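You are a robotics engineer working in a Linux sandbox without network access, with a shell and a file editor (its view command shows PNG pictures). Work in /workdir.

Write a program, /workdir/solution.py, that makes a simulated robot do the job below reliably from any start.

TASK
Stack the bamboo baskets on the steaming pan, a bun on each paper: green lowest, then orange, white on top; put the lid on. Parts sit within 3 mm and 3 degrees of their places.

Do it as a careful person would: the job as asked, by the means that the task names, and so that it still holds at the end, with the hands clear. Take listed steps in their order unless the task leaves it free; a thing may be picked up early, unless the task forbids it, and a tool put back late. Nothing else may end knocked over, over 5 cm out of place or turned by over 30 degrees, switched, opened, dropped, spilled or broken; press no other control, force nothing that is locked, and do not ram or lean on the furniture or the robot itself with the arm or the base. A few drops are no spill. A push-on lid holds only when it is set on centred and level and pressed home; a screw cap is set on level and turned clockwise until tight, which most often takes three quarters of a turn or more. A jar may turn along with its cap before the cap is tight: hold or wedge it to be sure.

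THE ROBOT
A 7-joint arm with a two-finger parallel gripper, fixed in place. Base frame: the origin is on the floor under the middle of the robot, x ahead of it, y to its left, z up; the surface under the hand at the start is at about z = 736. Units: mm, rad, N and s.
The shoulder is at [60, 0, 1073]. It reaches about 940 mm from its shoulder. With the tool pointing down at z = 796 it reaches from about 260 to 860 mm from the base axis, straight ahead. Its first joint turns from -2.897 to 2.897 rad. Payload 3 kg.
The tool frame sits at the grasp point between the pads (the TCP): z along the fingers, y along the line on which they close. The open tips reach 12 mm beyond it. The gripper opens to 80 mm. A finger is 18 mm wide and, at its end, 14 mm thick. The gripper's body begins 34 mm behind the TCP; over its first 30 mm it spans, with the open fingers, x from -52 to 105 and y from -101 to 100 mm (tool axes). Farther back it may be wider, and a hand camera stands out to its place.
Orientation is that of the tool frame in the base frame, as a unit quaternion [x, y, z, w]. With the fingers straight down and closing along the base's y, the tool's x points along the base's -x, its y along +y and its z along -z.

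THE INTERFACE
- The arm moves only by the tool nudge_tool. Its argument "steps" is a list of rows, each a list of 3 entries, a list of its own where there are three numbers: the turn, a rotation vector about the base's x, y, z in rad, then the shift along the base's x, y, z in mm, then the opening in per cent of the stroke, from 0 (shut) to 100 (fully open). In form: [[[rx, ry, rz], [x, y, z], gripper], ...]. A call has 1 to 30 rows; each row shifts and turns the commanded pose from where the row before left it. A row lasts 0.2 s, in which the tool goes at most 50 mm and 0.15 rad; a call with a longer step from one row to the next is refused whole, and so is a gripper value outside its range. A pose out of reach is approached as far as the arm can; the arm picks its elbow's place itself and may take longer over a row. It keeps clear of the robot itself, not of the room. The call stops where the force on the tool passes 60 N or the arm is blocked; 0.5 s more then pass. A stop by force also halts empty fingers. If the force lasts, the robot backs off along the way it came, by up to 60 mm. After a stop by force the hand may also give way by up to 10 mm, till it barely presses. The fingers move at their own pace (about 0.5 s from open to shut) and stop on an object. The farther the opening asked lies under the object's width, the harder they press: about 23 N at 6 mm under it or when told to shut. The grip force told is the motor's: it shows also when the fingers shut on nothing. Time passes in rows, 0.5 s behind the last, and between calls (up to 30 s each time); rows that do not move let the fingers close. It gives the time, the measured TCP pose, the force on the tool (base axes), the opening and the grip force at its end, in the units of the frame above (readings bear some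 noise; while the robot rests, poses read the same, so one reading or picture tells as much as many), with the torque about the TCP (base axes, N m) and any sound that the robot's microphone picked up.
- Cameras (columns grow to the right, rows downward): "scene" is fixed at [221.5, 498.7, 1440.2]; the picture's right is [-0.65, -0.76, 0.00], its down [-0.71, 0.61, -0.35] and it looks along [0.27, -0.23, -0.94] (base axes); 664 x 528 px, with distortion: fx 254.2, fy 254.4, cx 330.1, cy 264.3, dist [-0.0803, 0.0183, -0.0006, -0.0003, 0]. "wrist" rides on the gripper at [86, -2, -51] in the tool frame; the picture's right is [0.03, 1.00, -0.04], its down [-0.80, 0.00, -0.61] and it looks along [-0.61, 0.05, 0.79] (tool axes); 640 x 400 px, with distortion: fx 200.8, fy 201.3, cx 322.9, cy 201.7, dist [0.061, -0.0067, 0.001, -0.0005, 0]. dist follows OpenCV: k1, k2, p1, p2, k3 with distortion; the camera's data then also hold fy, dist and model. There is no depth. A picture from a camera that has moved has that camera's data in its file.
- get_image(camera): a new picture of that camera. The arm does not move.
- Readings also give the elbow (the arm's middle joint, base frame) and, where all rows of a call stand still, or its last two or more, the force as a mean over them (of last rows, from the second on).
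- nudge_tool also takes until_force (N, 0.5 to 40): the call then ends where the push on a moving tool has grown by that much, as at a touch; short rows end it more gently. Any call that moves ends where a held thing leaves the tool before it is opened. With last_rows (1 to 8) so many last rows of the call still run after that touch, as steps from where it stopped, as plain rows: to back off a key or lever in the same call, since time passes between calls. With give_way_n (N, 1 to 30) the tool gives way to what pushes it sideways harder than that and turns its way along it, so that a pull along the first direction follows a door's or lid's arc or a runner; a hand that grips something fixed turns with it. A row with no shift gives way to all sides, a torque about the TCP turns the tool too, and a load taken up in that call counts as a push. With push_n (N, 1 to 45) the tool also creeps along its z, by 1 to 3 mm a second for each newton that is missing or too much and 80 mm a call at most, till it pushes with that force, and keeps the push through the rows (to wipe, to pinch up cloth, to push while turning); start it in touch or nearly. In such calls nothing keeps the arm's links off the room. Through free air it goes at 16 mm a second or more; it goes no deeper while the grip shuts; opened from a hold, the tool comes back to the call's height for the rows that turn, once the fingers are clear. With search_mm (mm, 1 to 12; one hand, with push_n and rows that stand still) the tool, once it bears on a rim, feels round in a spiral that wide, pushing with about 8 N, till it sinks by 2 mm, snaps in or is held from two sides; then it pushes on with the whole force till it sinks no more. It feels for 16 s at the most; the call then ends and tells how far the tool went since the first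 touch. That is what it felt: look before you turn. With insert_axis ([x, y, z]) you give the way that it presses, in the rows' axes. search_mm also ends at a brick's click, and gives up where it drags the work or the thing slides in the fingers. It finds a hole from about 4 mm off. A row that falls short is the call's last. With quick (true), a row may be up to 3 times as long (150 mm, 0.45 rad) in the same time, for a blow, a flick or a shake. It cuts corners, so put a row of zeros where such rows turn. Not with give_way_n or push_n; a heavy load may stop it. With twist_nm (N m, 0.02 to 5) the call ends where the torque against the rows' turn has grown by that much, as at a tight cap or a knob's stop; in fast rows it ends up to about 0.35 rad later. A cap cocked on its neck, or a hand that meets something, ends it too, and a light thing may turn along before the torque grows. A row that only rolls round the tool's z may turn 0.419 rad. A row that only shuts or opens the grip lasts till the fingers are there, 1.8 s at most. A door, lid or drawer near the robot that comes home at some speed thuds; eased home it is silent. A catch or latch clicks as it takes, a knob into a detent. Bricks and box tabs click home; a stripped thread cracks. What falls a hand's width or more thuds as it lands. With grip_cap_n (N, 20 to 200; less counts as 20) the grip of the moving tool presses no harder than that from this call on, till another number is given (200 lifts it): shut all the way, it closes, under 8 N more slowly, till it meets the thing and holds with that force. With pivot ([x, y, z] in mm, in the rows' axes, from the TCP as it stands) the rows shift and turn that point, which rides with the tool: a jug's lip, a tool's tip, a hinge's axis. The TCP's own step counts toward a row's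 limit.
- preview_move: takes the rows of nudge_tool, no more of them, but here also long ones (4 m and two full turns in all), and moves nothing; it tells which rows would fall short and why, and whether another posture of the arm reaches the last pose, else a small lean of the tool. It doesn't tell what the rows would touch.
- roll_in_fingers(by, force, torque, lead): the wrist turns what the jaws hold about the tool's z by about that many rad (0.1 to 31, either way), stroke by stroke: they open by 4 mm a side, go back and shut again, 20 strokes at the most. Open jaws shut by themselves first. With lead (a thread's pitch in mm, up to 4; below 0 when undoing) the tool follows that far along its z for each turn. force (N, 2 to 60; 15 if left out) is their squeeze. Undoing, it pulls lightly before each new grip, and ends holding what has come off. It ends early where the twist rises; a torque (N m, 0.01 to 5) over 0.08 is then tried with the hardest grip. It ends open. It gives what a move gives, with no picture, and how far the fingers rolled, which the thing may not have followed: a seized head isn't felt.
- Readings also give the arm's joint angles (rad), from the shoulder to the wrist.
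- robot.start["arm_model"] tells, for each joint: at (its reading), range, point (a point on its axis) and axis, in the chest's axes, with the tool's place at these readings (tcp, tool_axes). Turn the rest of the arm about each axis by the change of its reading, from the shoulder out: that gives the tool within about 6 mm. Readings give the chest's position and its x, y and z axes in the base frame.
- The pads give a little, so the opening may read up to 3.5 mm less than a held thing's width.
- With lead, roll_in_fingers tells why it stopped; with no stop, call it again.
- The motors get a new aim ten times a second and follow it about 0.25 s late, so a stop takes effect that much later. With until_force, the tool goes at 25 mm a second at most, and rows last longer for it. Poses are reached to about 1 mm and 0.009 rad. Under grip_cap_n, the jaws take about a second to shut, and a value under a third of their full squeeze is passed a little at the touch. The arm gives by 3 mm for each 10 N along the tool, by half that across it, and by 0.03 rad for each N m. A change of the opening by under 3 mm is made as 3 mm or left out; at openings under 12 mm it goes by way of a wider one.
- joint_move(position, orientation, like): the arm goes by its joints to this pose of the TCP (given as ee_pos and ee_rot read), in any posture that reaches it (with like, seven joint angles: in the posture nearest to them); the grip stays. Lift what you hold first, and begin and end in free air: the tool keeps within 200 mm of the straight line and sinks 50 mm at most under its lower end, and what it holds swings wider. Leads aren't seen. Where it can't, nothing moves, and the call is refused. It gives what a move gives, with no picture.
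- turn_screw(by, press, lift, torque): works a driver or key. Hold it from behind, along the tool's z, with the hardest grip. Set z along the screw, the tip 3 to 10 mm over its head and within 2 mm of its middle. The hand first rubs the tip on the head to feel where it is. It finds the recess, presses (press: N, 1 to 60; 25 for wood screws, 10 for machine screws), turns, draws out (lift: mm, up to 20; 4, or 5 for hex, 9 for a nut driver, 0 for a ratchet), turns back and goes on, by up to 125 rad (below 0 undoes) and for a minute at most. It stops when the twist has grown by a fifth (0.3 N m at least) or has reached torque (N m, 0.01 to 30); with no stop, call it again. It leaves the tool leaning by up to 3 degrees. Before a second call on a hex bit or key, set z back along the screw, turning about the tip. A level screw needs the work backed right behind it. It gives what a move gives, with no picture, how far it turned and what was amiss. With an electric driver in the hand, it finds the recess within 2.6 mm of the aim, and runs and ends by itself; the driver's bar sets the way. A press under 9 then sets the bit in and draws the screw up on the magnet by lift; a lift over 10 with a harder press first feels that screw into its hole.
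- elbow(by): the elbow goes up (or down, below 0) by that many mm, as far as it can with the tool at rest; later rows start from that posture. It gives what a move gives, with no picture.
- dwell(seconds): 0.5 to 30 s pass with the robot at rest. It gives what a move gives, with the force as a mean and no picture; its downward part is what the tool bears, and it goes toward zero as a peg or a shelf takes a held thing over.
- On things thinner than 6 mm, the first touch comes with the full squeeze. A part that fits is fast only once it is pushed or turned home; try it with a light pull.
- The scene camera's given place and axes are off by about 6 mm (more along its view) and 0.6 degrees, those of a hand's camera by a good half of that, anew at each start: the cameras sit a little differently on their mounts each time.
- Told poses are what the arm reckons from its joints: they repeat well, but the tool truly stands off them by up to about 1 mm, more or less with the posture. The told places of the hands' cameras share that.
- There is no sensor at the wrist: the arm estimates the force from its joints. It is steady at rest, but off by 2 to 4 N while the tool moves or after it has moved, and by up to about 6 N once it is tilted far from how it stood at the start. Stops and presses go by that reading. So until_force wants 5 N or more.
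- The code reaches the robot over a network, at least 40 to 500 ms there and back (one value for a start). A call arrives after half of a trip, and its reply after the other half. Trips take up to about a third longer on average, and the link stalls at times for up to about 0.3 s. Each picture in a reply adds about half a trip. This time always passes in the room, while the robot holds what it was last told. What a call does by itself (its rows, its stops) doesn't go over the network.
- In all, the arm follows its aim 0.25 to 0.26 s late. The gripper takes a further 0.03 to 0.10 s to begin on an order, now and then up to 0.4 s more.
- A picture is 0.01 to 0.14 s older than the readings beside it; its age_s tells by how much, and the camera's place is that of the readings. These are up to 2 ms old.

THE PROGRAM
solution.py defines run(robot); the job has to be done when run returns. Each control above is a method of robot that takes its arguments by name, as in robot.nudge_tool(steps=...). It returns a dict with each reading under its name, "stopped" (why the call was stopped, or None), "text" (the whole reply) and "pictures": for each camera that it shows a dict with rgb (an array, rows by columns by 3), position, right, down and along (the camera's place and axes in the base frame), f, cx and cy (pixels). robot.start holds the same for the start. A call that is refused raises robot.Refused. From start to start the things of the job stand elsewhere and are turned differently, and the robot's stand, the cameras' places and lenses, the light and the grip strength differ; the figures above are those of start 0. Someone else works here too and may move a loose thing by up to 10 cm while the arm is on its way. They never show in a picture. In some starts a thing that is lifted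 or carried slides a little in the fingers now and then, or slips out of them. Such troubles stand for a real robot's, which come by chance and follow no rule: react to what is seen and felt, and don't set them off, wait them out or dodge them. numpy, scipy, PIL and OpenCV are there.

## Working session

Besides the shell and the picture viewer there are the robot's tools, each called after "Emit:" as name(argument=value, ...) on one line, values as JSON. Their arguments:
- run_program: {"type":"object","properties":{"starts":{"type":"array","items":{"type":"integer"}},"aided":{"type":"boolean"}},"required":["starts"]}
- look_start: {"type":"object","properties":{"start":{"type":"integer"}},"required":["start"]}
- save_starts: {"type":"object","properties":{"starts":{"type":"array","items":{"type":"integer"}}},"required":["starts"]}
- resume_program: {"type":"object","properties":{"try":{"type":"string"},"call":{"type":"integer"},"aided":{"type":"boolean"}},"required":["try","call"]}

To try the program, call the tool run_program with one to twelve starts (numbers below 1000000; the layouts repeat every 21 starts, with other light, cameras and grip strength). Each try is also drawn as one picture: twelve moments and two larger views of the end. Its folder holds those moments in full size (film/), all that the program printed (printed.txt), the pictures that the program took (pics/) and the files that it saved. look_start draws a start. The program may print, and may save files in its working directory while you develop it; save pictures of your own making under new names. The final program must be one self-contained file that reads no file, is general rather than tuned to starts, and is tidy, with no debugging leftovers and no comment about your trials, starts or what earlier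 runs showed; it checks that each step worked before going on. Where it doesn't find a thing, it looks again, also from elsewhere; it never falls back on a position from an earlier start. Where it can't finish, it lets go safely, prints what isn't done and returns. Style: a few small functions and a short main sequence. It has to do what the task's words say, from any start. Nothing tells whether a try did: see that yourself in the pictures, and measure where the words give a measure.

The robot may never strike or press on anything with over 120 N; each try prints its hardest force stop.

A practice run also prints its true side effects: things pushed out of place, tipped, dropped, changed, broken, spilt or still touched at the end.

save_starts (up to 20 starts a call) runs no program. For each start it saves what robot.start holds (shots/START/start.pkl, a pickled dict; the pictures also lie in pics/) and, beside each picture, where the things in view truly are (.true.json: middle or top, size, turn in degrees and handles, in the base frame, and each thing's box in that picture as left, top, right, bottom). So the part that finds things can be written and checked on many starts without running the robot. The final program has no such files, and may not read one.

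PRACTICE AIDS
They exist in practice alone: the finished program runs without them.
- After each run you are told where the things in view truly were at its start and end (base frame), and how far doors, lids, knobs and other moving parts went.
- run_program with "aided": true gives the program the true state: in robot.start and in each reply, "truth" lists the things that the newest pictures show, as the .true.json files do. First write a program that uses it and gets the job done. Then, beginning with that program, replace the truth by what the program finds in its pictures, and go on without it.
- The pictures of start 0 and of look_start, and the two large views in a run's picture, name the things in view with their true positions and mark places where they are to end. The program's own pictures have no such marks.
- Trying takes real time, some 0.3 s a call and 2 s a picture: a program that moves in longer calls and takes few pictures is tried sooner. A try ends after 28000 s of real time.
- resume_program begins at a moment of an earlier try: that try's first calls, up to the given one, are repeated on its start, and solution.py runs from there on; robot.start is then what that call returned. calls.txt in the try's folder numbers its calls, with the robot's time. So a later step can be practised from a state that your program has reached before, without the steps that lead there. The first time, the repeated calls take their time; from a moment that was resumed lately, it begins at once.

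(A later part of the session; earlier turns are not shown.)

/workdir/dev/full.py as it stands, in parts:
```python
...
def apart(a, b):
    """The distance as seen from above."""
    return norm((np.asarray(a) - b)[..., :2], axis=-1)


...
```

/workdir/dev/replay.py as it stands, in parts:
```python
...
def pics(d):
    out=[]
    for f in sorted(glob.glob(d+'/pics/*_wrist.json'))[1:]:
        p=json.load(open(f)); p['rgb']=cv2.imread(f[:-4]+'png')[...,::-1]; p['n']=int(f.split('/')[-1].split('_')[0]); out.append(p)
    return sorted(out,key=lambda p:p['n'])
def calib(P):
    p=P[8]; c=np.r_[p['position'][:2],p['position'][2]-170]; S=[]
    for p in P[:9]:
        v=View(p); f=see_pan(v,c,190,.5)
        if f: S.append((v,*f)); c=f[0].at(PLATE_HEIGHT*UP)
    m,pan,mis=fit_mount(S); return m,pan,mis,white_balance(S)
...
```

View /workdir/dev/v1.png

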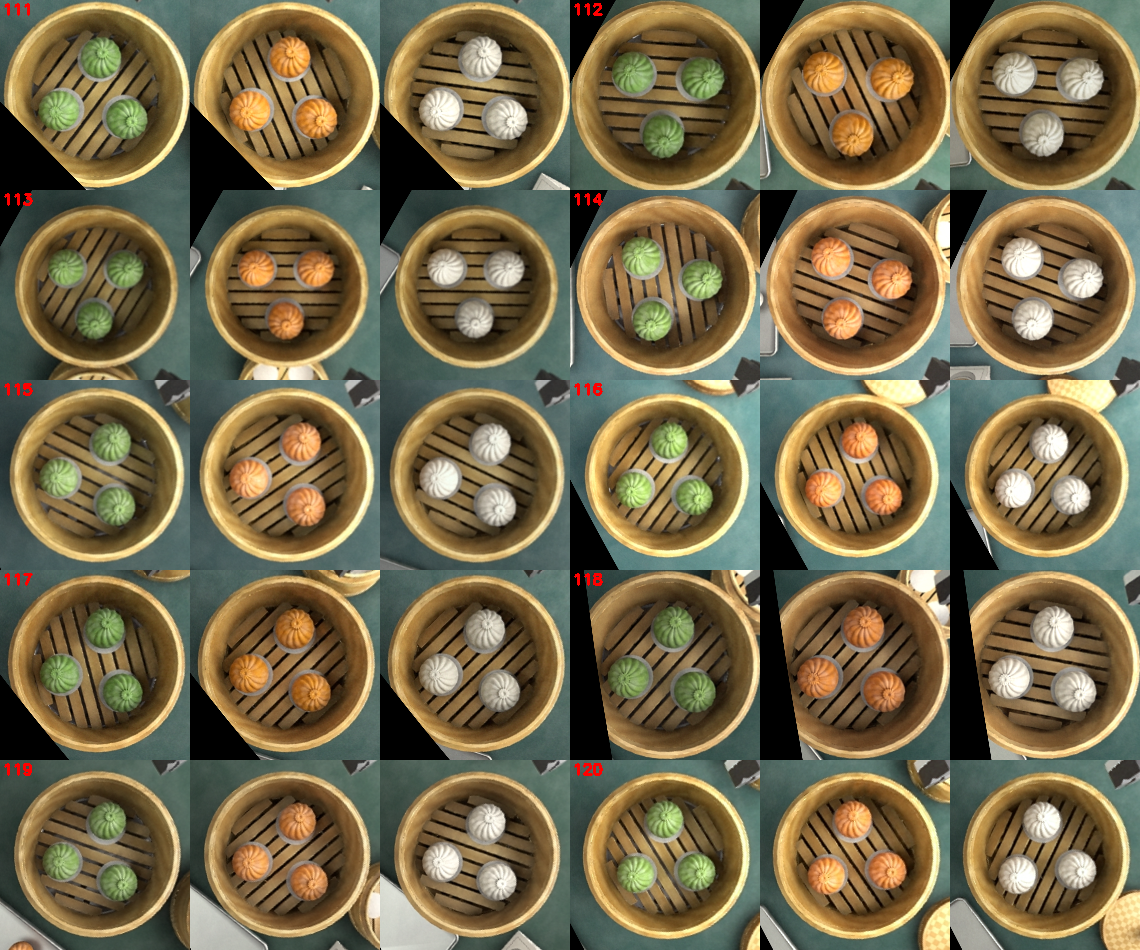

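Emit:
run_program(starts=[121,122,123,124,125,126,127,128,129,130,131,132], aided=false)

```text
start 121: the program ran to its end; ended at 657 s after 281 calls; force stops 0; side effects: none; picture: runs/033_start121/film.png
truly, at the start (base frame, mm): steaming pan middle [503.0, 331.0, 779.0], turned -71.0 degrees; small bamboo basket middle [404.0, 525.0, 772.0], turned -61.0 degrees; frozen green bun middle [809.0, 151.0, 766.0], turned 141.0 degrees; frozen green bun middle [752.0, 216.0, 766.0], turned -98.0 degrees; frozen green bun middle [720.0, 122.0, 766.0], turned 136.0 degrees; small bamboo basket middle [514.0, 735.0, 772.0], turned 155.0 degrees; frozen orange bun middle [621.0, 159.0, 766.0], turned -27.0 degrees; frozen orange bun middle [667.0, 110.0, 766.0], turned 71.0 degrees; frozen orange bun middle [752.0, 47.0, 766.0], turned -70.0 degrees; small bamboo basket middle [609.0, 569.0, 772.0], turned 92.0 degrees; frozen white bun middle [692.0, 189.0, 766.0], turned -40.0 degrees; frozen white bun middle [812.0, 88.0, 766.0], turned -147.0 degrees; frozen white bun middle [675.0, 19.0, 766.0], turned 20.0 degrees; woven basket lid middle [224.0, 700.0, 774.0], turned -64.0 degrees
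truly, at the end (base frame, mm): steaming pan middle [503.0, 331.0, 779.0], turned -71.0 degrees; small bamboo basket middle [504.0, 332.0, 830.0], turned -71.0 degrees; small bamboo basket middle [503.0, 332.0, 918.0], turned 171.0 degrees; small bamboo basket middle [504.0, 332.0, 874.0], turned 49.0 degrees; woven basket lid middle [503.0, 331.0, 965.0], turned -104.0 degrees
The steamer is stacked, filled and covered.

start 122: the program ran to its end; ended at 587 s after 278 calls; force stops 0; side effects: none; picture: runs/033_start122/film.png
truly, at the start (base frame, mm): steaming pan middle [533.0, -349.0, 761.0], turned -138.0 degrees; small bamboo basket middle [645.0, -172.0, 755.0], turned -112.0 degrees; frozen green bun middle [435.0, -578.0, 749.0], turned -34.0 degrees; frozen green bun middle [497.0, -611.0, 749.0], turned 18.0 degrees; frozen green bun middle [452.0, -669.0, 749.0], turned 15.0 degrees; small bamboo basket middle [858.0, -260.0, 755.0], turned -114.0 degrees; frozen orange bun middle [408.0, -699.0, 749.0], turned -93.0 degrees; frozen orange bun middle [331.0, -655.0, 749.0], turned 140.0 degrees; frozen orange bun middle [361.0, -517.0, 749.0], turned -135.0 degrees; small bamboo basket middle [649.0, 72.0, 755.0], turned -45.0 degrees; frozen white bun middle [271.0, -627.0, 749.0], turned -29.0 degrees; frozen white bun middle [388.0, -628.0, 749.0], turned -35.0 degrees; frozen white bun middle [347.0, -579.0, 749.0], turned -48.0 degrees; woven basket lid middle [756.0, -410.0, 757.0], turned -141.0 degrees
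truly, at the end (base frame, mm): steaming pan middle [533.0, -349.0, 761.0], turned -138.0 degrees; small bamboo basket middle [532.0, -350.0, 851.0], turned -138.0 degrees; small bamboo basket middle [533.0, -350.0, 892.0], turned -137.0 degrees; small bamboo basket middle [533.0, -350.0, 809.0], turned -139.0 degrees; woven basket lid middle [532.0, -350.0, 936.0], turned 163.0 degrees
The steamer is stacked, filled and covered.

start 123: the program ran to its end; ended at 666 s after 301 calls; force stops 0; side effects: none; picture: runs/033_start123/film.png
truly, at the start (base frame, mm): steaming pan middle [512.0, 297.0, 763.0], turned 27.0 degrees; small bamboo basket middle [332.0, 492.0, 757.0], turned -139.0 degrees; frozen green bun middle [744.0, 174.0, 751.0], turned 28.0 degrees; frozen green bun middle [808.0, 176.0, 751.0], turned -18.0 degrees; frozen green bun middle [684.0, 132.0, 751.0], turned -172.0 degrees; small bamboo basket middle [515.0, 710.0, 757.0], turned -68.0 degrees; frozen orange bun middle [727.0, 46.0, 751.0], turned -100.0 degrees; frozen orange bun middle [752.0, 105.0, 751.0], turned -131.0 degrees; frozen orange bun middle [626.0, 174.0, 751.0], turned -174.0 degrees; small bamboo basket middle [263.0, 674.0, 757.0], turned 30.0 degrees; frozen white bun middle [696.0, 214.0, 751.0], turned 50.0 degrees; frozen white bun middle [828.0, 124.0, 751.0], turned -23.0 degrees; frozen white bun middle [750.0, 259.0, 751.0], turned -18.0 degrees; woven basket lid middle [621.0, 572.0, 759.0], turned -41.0 degrees; soup bun tray middle [743.0, 155.0, 738.0], turned -56.0 degrees
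truly, at the end (base frame, mm): steaming pan middle [512.0, 297.0, 763.0], turned 27.0 degrees; small bamboo basket middle [513.0, 297.0, 856.0], turned -154.0 degrees; small bamboo basket middle [513.0, 298.0, 898.0], turned -154.0 degrees; small bamboo basket middle [512.0, 297.0, 813.0], turned -33.0 degrees; woven basket lid middle [512.0, 298.0, 943.0], turned -134.0 degrees
The steamer is stacked, filled and covered.

start 124: the program ran to its end; ended at 703 s after 297 calls; force stops 0; side effects: none; picture: runs/033_start124/film.png
truly, at the start (base frame, mm): steaming pan middle [555.0, -88.0, 774.0], turned -59.0 degrees; small bamboo basket middle [839.0, -24.0, 767.0], turned -103.0 degrees; frozen green bun middle [645.0, -369.0, 761.0], turned -139.0 degrees; frozen green bun middle [629.0, -262.0, 761.0], turned -169.0 degrees; frozen green bun middle [687.0, -271.0, 761.0], turned 129.0 degrees; small bamboo basket middle [801.0, 210.0, 767.0], turned -11.0 degrees; frozen orange bun middle [564.0, -359.0, 761.0], turned 117.0 degrees; frozen orange bun middle [665.0, -418.0, 761.0], turned 28.0 degrees; frozen orange bun middle [708.0, -333.0, 761.0], turned -115.0 degrees; small bamboo basket middle [574.0, 284.0, 767.0], turned -72.0 degrees; frozen white bun middle [709.0, -388.0, 761.0], turned 109.0 degrees; frozen white bun middle [581.0, -405.0, 761.0], turned 112.0 degrees; frozen white bun middle [572.0, -306.0, 761.0], turned 60.0 degrees; woven basket lid middle [544.0, 117.0, 769.0], turned 58.0 degrees
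truly, at the end (base frame, mm): steaming pan middle [555.0, -88.0, 774.0], turned -59.0 degrees; small bamboo basket middle [556.0, -88.0, 868.0], turned -118.0 degrees; small bamboo basket middle [556.0, -88.0, 824.0], turned -119.0 degrees; small bamboo basket middle [556.0, -86.0, 911.0], turned -118.0 degrees; woven basket lid middle [556.0, -87.0, 957.0], turned 49.0 degrees
The steamer is stacked, filled and covered.

start 125: the program ran to its end; ended at 800 s after 363 calls; force stops 0; side effects: none; picture: runs/033_start125/film.png
truly, at the start (base frame, mm): steaming pan middle [482.0, 457.0, 779.0], turned -63.0 degrees; small bamboo basket middle [259.0, 485.0, 772.0], turned 133.0 degrees; frozen green bun middle [663.0, 318.0, 766.0], turned 139.0 degrees; frozen green bun middle [779.0, 279.0, 766.0], turned 125.0 degrees; frozen green bun middle [614.0, 291.0, 766.0], turned 130.0 degrees; small bamboo basket middle [384.0, 827.0, 772.0], turned 80.0 degrees; frozen orange bun middle [685.0, 387.0, 766.0], turned 20.0 degrees; frozen orange bun middle [726.0, 294.0, 766.0], turned -12.0 degrees; frozen orange bun middle [796.0, 342.0, 766.0], turned 79.0 degrees; small bamboo basket middle [178.0, 674.0, 772.0], turned -51.0 degrees; frozen white bun middle [658.0, 231.0, 766.0], turned 109.0 degrees; frozen white bun middle [744.0, 374.0, 766.0], turned 172.0 degrees; frozen white bun middle [738.0, 187.0, 766.0], turned -121.0 degrees; woven basket lid middle [547.0, 678.0, 774.0], turned -36.0 degrees
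truly, at the end (base frame, mm): steaming pan middle [539.0, 446.0, 779.0], turned -63.0 degrees; small bamboo basket middle [539.0, 446.0, 921.0], turned 56.0 degrees; small bamboo basket middle [539.0, 446.0, 831.0], turned -63.0 degrees; small bamboo basket middle [539.0, 446.0, 876.0], turned -63.0 degrees; woven basket lid middle [539.0, 445.0, 969.0], turned -119.0 degrees
The steamer is stacked, filled and covered.

start 126: the program ran to its end; ended at 628 s after 298 calls; force stops 0; side effects: none; picture: runs/033_start126/film.png
truly, at the start (base frame, mm): steaming pan middle [524.0, 388.0, 767.0], turned 53.0 degrees; small bamboo basket middle [410.0, 536.0, 760.0], turned -28.0 degrees; frozen green bun middle [782.0, 202.0, 755.0], turned -146.0 degrees; frozen green bun middle [725.0, 158.0, 755.0], turned 35.0 degrees; frozen green bun middle [714.0, 291.0, 755.0], turned -96.0 degrees; small bamboo basket middle [484.0, 770.0, 760.0], turned -6.0 degrees; frozen orange bun middle [627.0, 252.0, 755.0], turned 129.0 degrees; frozen orange bun middle [608.0, 182.0, 755.0], turned 16.0 degrees; frozen orange bun middle [789.0, 287.0, 755.0], turned -51.0 degrees; small bamboo basket middle [637.0, 587.0, 760.0], turned 10.0 degrees; frozen white bun middle [697.0, 230.0, 755.0], turned 20.0 degrees; frozen white bun middle [665.0, 190.0, 755.0], turned 66.0 degrees; frozen white bun middle [664.0, 301.0, 755.0], turned -109.0 degrees; woven basket lid middle [203.0, 636.0, 763.0], turned -23.0 degrees
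truly, at the end (base frame, mm): steaming pan middle [524.0, 388.0, 767.0], turned 53.0 degrees; small bamboo basket middle [524.0, 389.0, 903.0], turned -67.0 degrees; small bamboo basket middle [524.0, 389.0, 817.0], turned -67.0 degrees; small bamboo basket middle [523.0, 389.0, 860.0], turned -67.0 degrees; woven basket lid middle [523.0, 388.0, 948.0], turned -60.0 degrees
The steamer is stacked, filled and covered.

start 127: the program ran to its end; ended at 832 s after 402 calls; force stops 0; side effects: none; picture: runs/033_start127/film.png
truly, at the start (base frame, mm): steaming pan middle [570.0, -69.0, 764.0], turned -79.0 degrees; small bamboo basket middle [556.0, 126.0, 757.0], turned -89.0 degrees; frozen green bun middle [577.0, -335.0, 751.0], turned 136.0 degrees; frozen green bun middle [636.0, -334.0, 751.0], turned 66.0 degrees; frozen green bun middle [723.0, -391.0, 751.0], turned -176.0 degrees; small bamboo basket middle [767.0, 39.0, 757.0], turned 108.0 degrees; frozen orange bun middle [575.0, -396.0, 751.0], turned 153.0 degrees; frozen orange bun middle [652.0, -269.0, 751.0], turned 117.0 degrees; frozen orange bun middle [728.0, -303.0, 751.0], turned -178.0 degrees; small bamboo basket middle [489.0, 324.0, 757.0], turned 96.0 degrees; frozen white bun middle [578.0, -278.0, 751.0], turned -74.0 degrees; frozen white bun middle [663.0, -407.0, 751.0], turned -130.0 degrees; frozen white bun middle [703.0, -237.0, 751.0], turned 36.0 degrees; woven basket lid middle [814.0, 243.0, 759.0], turned -94.0 degrees
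truly, at the end (base frame, mm): steaming pan middle [570.0, -69.0, 764.0], turned -79.0 degrees; small bamboo basket middle [569.0, -69.0, 905.0], turned -77.0 degrees; small bamboo basket middle [570.0, -68.0, 860.0], turned 43.0 degrees; small bamboo basket middle [571.0, -68.0, 816.0], turned 43.0 degrees; woven basket lid middle [570.0, -69.0, 953.0], turned -94.0 degrees
Trying again: the bun slipped out of the fingers.
The steamer is stacked, filled and covered.

start 128: the program ran to its end; ended at 639 s after 285 calls; force stops 0; side effects: none; picture: runs/033_start128/film.png
truly, at the start (base frame, mm): steaming pan middle [448.0, 49.0, 772.0], turned -66.0 degrees; small bamboo basket middle [767.0, 192.0, 765.0], turned 109.0 degrees; frozen green bun middle [555.0, -238.0, 760.0], turned 95.0 degrees; frozen green bun middle [547.0, -149.0, 760.0], turned -125.0 degrees; frozen green bun middle [679.0, -191.0, 760.0], turned 18.0 degrees; small bamboo basket middle [701.0, 448.0, 765.0], turned -164.0 degrees; frozen orange bun middle [661.0, -138.0, 760.0], turned -53.0 degrees; frozen orange bun middle [603.0, -167.0, 760.0], turned 173.0 degrees; frozen orange bun middle [734.0, -288.0, 760.0], turned -148.0 degrees; small bamboo basket middle [391.0, 488.0, 765.0], turned -131.0 degrees; frozen white bun middle [611.0, -217.0, 760.0], turned 20.0 degrees; frozen white bun middle [650.0, -307.0, 760.0], turned -95.0 degrees; frozen white bun middle [590.0, -315.0, 760.0], turned 69.0 degrees; woven basket lid middle [415.0, 240.0, 768.0], turned 157.0 degrees
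truly, at the end (base frame, mm): steaming pan middle [448.0, 49.0, 772.0], turned -66.0 degrees; small bamboo basket middle [448.0, 49.0, 860.0], turned 55.0 degrees; small bamboo basket middle [448.0, 49.0, 819.0], turned 54.0 degrees; small bamboo basket middle [448.0, 49.0, 901.0], turned 56.0 degrees; woven basket lid middle [448.0, 49.0, 944.0], turned 163.0 degrees
The steamer is stacked, filled and covered.

start 129: the program ran to its end; ended at 686 s after 307 calls; force stops 0; side effects: none; picture: runs/033_start129/film.png
truly, at the start (base frame, mm): steaming pan middle [598.0, 293.0, 781.0], turned -68.0 degrees; small bamboo basket middle [369.0, 440.0, 774.0], turned 46.0 degrees; frozen green bun middle [800.0, 129.0, 768.0], turned -64.0 degrees; frozen green bun middle [737.0, 192.0, 768.0], turned -114.0 degrees; frozen green bun middle [743.0, 88.0, 768.0], turned 174.0 degrees; small bamboo basket middle [274.0, 693.0, 774.0], turned -43.0 degrees; frozen orange bun middle [778.0, 45.0, 768.0], turned -152.0 degrees; frozen orange bun middle [876.0, 115.0, 768.0], turned -121.0 degrees; frozen orange bun middle [704.0, 145.0, 768.0], turned -60.0 degrees; small bamboo basket middle [731.0, 481.0, 774.0], turned -67.0 degrees; frozen white bun middle [844.0, 161.0, 768.0], turned 20.0 degrees; frozen white bun middle [845.0, 71.0, 768.0], turned -46.0 degrees; frozen white bun middle [812.0, 203.0, 768.0], turned 90.0 degrees; woven basket lid middle [582.0, 581.0, 777.0], turned -39.0 degrees; soup bun tray middle [793.0, 119.0, 753.0], turned -50.0 degrees
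truly, at the end (base frame, mm): steaming pan middle [598.0, 293.0, 781.0], turned -68.0 degrees; small bamboo basket middle [598.0, 293.0, 836.0], turned 51.0 degrees; small bamboo basket middle [597.0, 292.0, 932.0], turned -69.0 degrees; small bamboo basket middle [598.0, 293.0, 884.0], turned 171.0 degrees; woven basket lid middle [597.0, 291.0, 982.0], turned -58.0 degrees
The steamer is stacked, filled and covered.

start 130: the program ran to its end; ended at 720 s after 294 calls; force stops 0; side effects: none; picture: runs/033_start130/film.png
truly, at the start (base frame, mm): steaming pan middle [495.0, 469.0, 774.0], turned 165.0 degrees; small bamboo basket middle [304.0, 580.0, 768.0], turned -34.0 degrees; frozen green bun middle [792.0, 319.0, 762.0], turned -168.0 degrees; frozen green bun middle [746.0, 262.0, 762.0], turned -132.0 degrees; frozen green bun middle [743.0, 358.0, 762.0], turned 80.0 degrees; small bamboo basket middle [579.0, 713.0, 768.0], turned -11.0 degrees; frozen orange bun middle [698.0, 399.0, 762.0], turned -115.0 degrees; frozen orange bun middle [663.0, 365.0, 762.0], turned 162.0 degrees; frozen orange bun middle [654.0, 302.0, 762.0], turned 40.0 degrees; small bamboo basket middle [118.0, 786.0, 768.0], turned -125.0 degrees; frozen white bun middle [745.0, 429.0, 762.0], turned -168.0 degrees; frozen white bun middle [793.0, 390.0, 762.0], turned -67.0 degrees; frozen white bun middle [811.0, 263.0, 762.0], turned 73.0 degrees; woven basket lid middle [386.0, 763.0, 770.0], turned -56.0 degrees
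truly, at the end (base frame, mm): steaming pan middle [495.0, 469.0, 774.0], turned 165.0 degrees; small bamboo basket middle [495.0, 470.0, 912.0], turned -74.0 degrees; small bamboo basket middle [495.0, 469.0, 869.0], turned 166.0 degrees; small bamboo basket middle [496.0, 469.0, 825.0], turned 166.0 degrees; woven basket lid middle [496.0, 470.0, 958.0], turned -20.0 degrees
Trying again: the basket is not where it was.
The steamer is stacked, filled and covered.

start 131: the program ran to its end; ended at 634 s after 276 calls; force stops 0; side effects: none; picture: runs/033_start131/film.png
truly, at the start (base frame, mm): steaming pan middle [544.0, 393.0, 763.0], turned -15.0 degrees; small bamboo basket middle [288.0, 414.0, 756.0], turned 33.0 degrees; frozen green bun middle [686.0, 203.0, 751.0], turned 101.0 degrees; frozen green bun middle [697.0, 77.0, 751.0], turned -106.0 degrees; frozen green bun middle [635.0, 127.0, 751.0], turned -136.0 degrees; small bamboo basket middle [665.0, 606.0, 756.0], turned -148.0 degrees; frozen orange bun middle [591.0, 156.0, 751.0], turned -110.0 degrees; frozen orange bun middle [631.0, 198.0, 751.0], turned -162.0 degrees; frozen orange bun middle [715.0, 244.0, 751.0], turned 112.0 degrees; small bamboo basket middle [103.0, 592.0, 756.0], turned -35.0 degrees; frozen white bun middle [745.0, 206.0, 751.0], turned 102.0 degrees; frozen white bun middle [722.0, 143.0, 751.0], turned 85.0 degrees; frozen white bun middle [673.0, 270.0, 751.0], turned -17.0 degrees; woven basket lid middle [345.0, 696.0, 758.0], turned -24.0 degrees
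truly, at the end (base frame, mm): steaming pan middle [544.0, 393.0, 763.0], turned -15.0 degrees; small bamboo basket middle [543.0, 394.0, 853.0], turned 46.0 degrees; small bamboo basket middle [543.0, 394.0, 895.0], turned 165.0 degrees; small bamboo basket middle [544.0, 393.0, 811.0], turned -75.0 degrees; woven basket lid middle [543.0, 394.0, 939.0], turned -50.0 degrees
The steamer is stacked, filled and covered.

start 132: the program ran to its end; ended at 810 s after 335 calls; force stops 0; side effects: none; picture: runs/033_start132/film.png
truly, at the start (base frame, mm): steaming pan middle [376.0, 548.0, 768.0], turned -37.0 degrees; small bamboo basket middle [223.0, 663.0, 760.0], turned -21.0 degrees; frozen green bun middle [527.0, 495.0, 754.0], turned 12.0 degrees; frozen green bun middle [510.0, 365.0, 754.0], turned -25.0 degrees; frozen green bun middle [638.0, 323.0, 754.0], turned -1.0 degrees; small bamboo basket middle [257.0, 844.0, 760.0], turned -126.0 degrees; frozen orange bun middle [674.0, 458.0, 754.0], turned -31.0 degrees; frozen orange bun middle [520.0, 424.0, 754.0], turned -36.0 degrees; frozen orange bun middle [622.0, 472.0, 754.0], turned 88.0 degrees; small bamboo basket middle [419.0, 785.0, 760.0], turned 121.0 degrees; frozen white bun middle [574.0, 372.0, 754.0], turned 22.0 degrees; frozen white bun middle [588.0, 424.0, 754.0], turned -99.0 degrees; frozen white bun middle [642.0, 395.0, 754.0], turned -120.0 degrees; woven basket lid middle [26.0, 725.0, 763.0], turned -47.0 degrees; soup bun tray middle [598.0, 424.0, 740.0], turned -15.0 degrees
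truly, at the end (base frame, mm): steaming pan middle [376.0, 548.0, 768.0], turned -37.0 degrees; small bamboo basket middle [376.0, 549.0, 867.0], turned -36.0 degrees; small bamboo basket middle [375.0, 548.0, 821.0], turned 84.0 degrees; small bamboo basket middle [376.0, 549.0, 913.0], turned -157.0 degrees; woven basket lid middle [377.0, 549.0, 962.0], turned -84.0 degrees
The steamer is stacked, filled and covered.
```

```bash
cd /workdir && python3 dev/check.py 033 | sed 's/ checks.*//' && cat > dev/t63.py <<'E'
from replay import *
P=pics('runs/033_start125'); m,pan,mis,g=calib(P); print(pan.pos,mis)
print([(p['n'],np.round(p['position']).astype(int).tolist()) for p in P if p['along'][2]<-.925 and apart(p['position'],pan.pos)<110])
E
python3 dev/t63.py
```

```text
033_start121 g0.5 g0.9 g0.7 | o1.2 o0.6 o0.5 | w0.9 w0.7 w0.8
033_start122 g0.2 g0.4 g0.7 | o0.3 o0.5 o0.2 | w0.5 w0.6 w0.8
033_start123 g1.3 g0.3 g0.5 | o0.3 o0.4 o0.4 | w0.6 w0.3 w1.1
033_start124 g0.5 g1.4 g0.7 | o0.8 o1.4 o0.6 | w1.1 w0.9 w0.5
033_start125 g1.4 g0.5 g0.3 | o0.2 o1.6 o1.1 | w1.1 w1.0 w1.5
033_start126 g0.3 g0.3 g0.3 | o0.3 o0.5 o1.4 | w1.2 w0.5 w1.0
033_start127 g1.9 g1.3 g1.2 | o0.9 o0.5 o1.5 | w0.8 w1.7 w1.3
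033_start128 g0.5 g0.6 g1.0 | o1.7 o1.0 o1.0 | w0.2 w0.7 w0.8
033_start129 g0.6 g1.1 g0.5 | o0.7 o0.9 o0.4 | w0.3 w0.8 w0.8
033_start130 g0.3 g0.6 g1.1 | o1.2 o0.4 o1.6 | w0.8 w0.7 w0.5
033_start131 g1.2 g0.9 g1.2 | o0.3 o1.0 o0.5 | w1.1 w0.7 w1.1
033_start132 g0.5 g0.9 g1.0 | o0.3 o0.6 o0.5 | w0.9 w0.6 w0.5
[482.55 457.4  746.99] 42.41351689343437
[(5, [463, 460, 998]), (10, [470, 439, 1117]), (20, [488, 445, 1099]), (22, [492, 451, 969]), (30, [522, 450, 998]), (35, [526, 428, 1117]), (45, [544, 432, 1098]), (48, [548, 438, 969]), (68, [547, 436, 1039]), (88, [455, 446, 940]), (92, [546, 437, 1040]), (99, [546, 438, 990]), (121, [545, 438, 990]), (139, [545, 439, 990]), (159, [546, 440, 990]), (162, [546, 437, 1085]), (182, [546, 436, 1084]), (189, [546, 440, 1036]), (205, [546, 438, 1036]), (222, [546, 439, 1036]), (243, [544, 439, 1036]), (245, [548, 437, 1129]), (265, [547, 437, 1130]), (286, [546, 437, 1130]), (292, [546, 438, 1081]), (312, [546, 438, 1082]), (328, [546, 438, 1082]), (344, [546, 440, 1081]), (358, [545, 438, 1081]), (360, [546, 437, 1175]), (404, [547, 414, 1091]), (407, [546, 437, 1174])]
```

View /workdir/dev/v1.png

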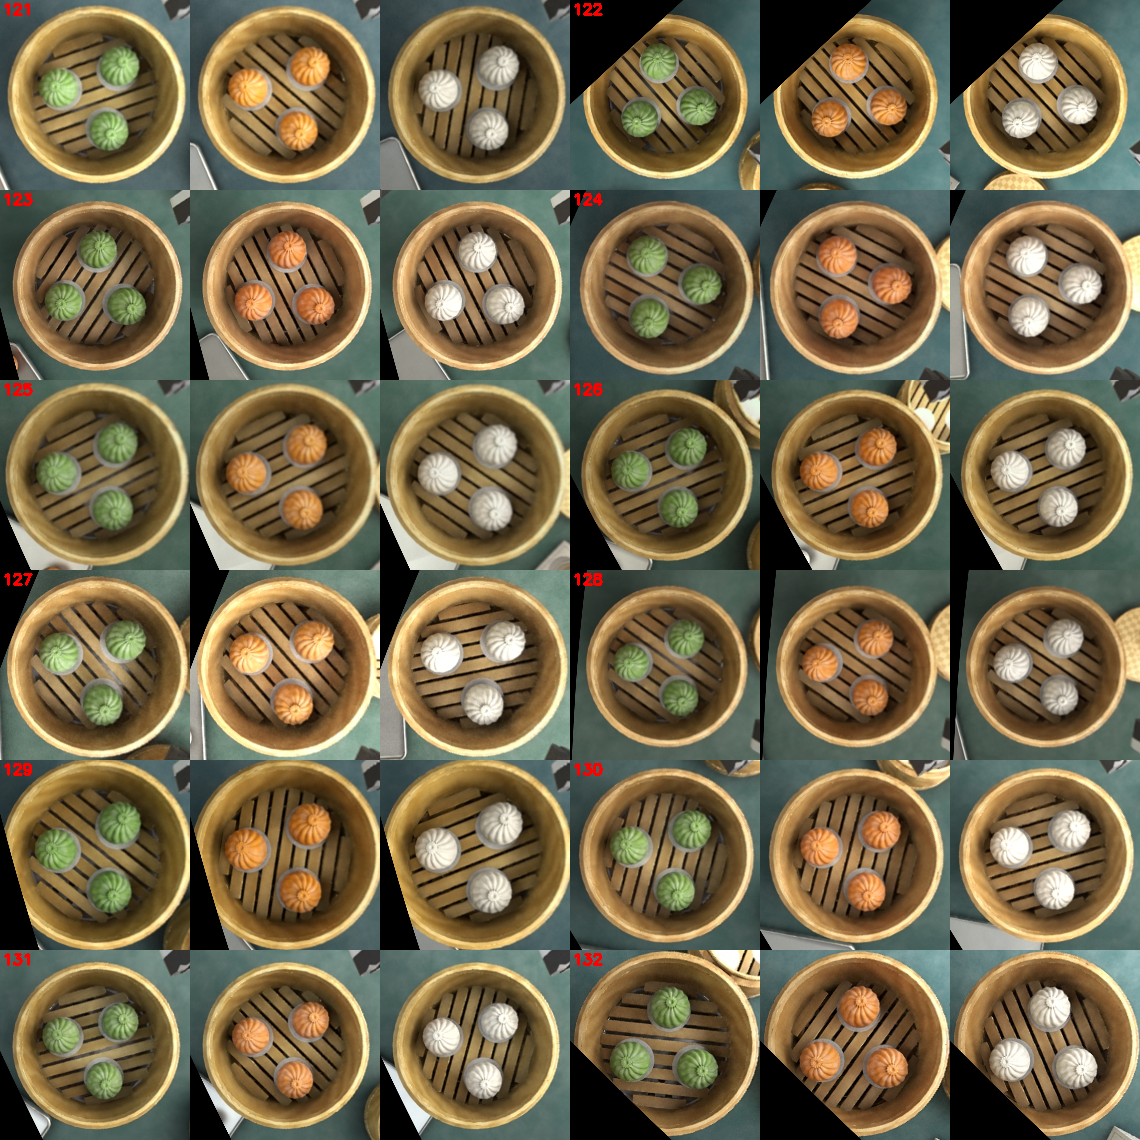

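View /workdir/runs/033_start127/film.png

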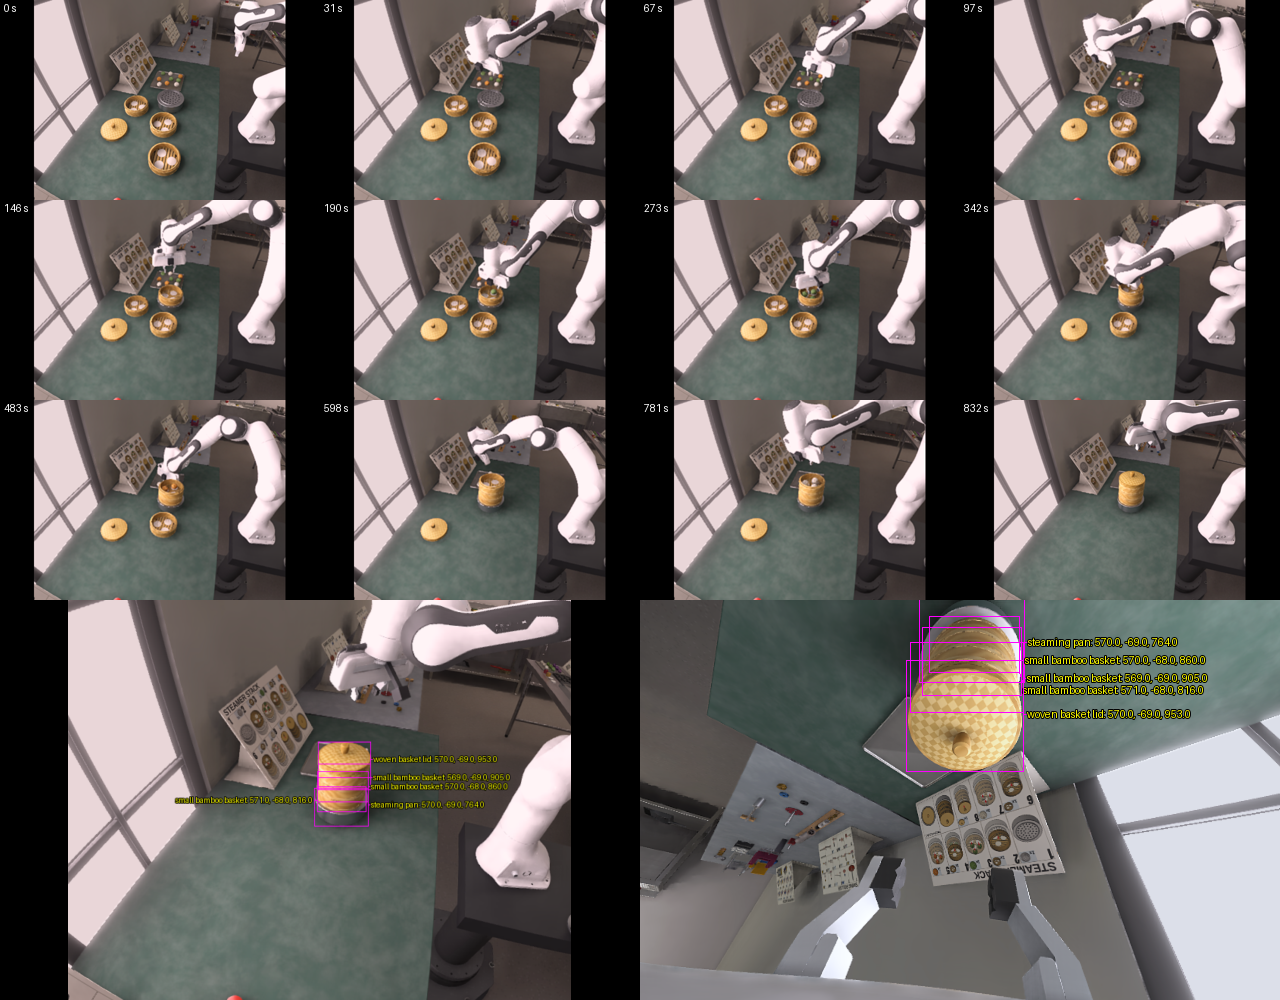

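```bash
cd /workdir && cmp solution.py runs/033_start132/solution.py && echo "solution.py is the file that was tried" && grep -cE "truth|pickle|development logging" solution.py; wc -l solution.py; cat runs/027*/printed.txt runs/033*/printed.txt | sort | uniq -c
```

```text
solution.py is the file that was tried
0
1147 solution.py
     22 The steamer is stacked, filled and covered.
      1 Trying again: the basket is not where it was.
      1 Trying again: the basket slipped out of the fingers.
      1 Trying again: the bun slipped out of the fingers.
      1 Trying again: the lid slipped out of the fingers.
```

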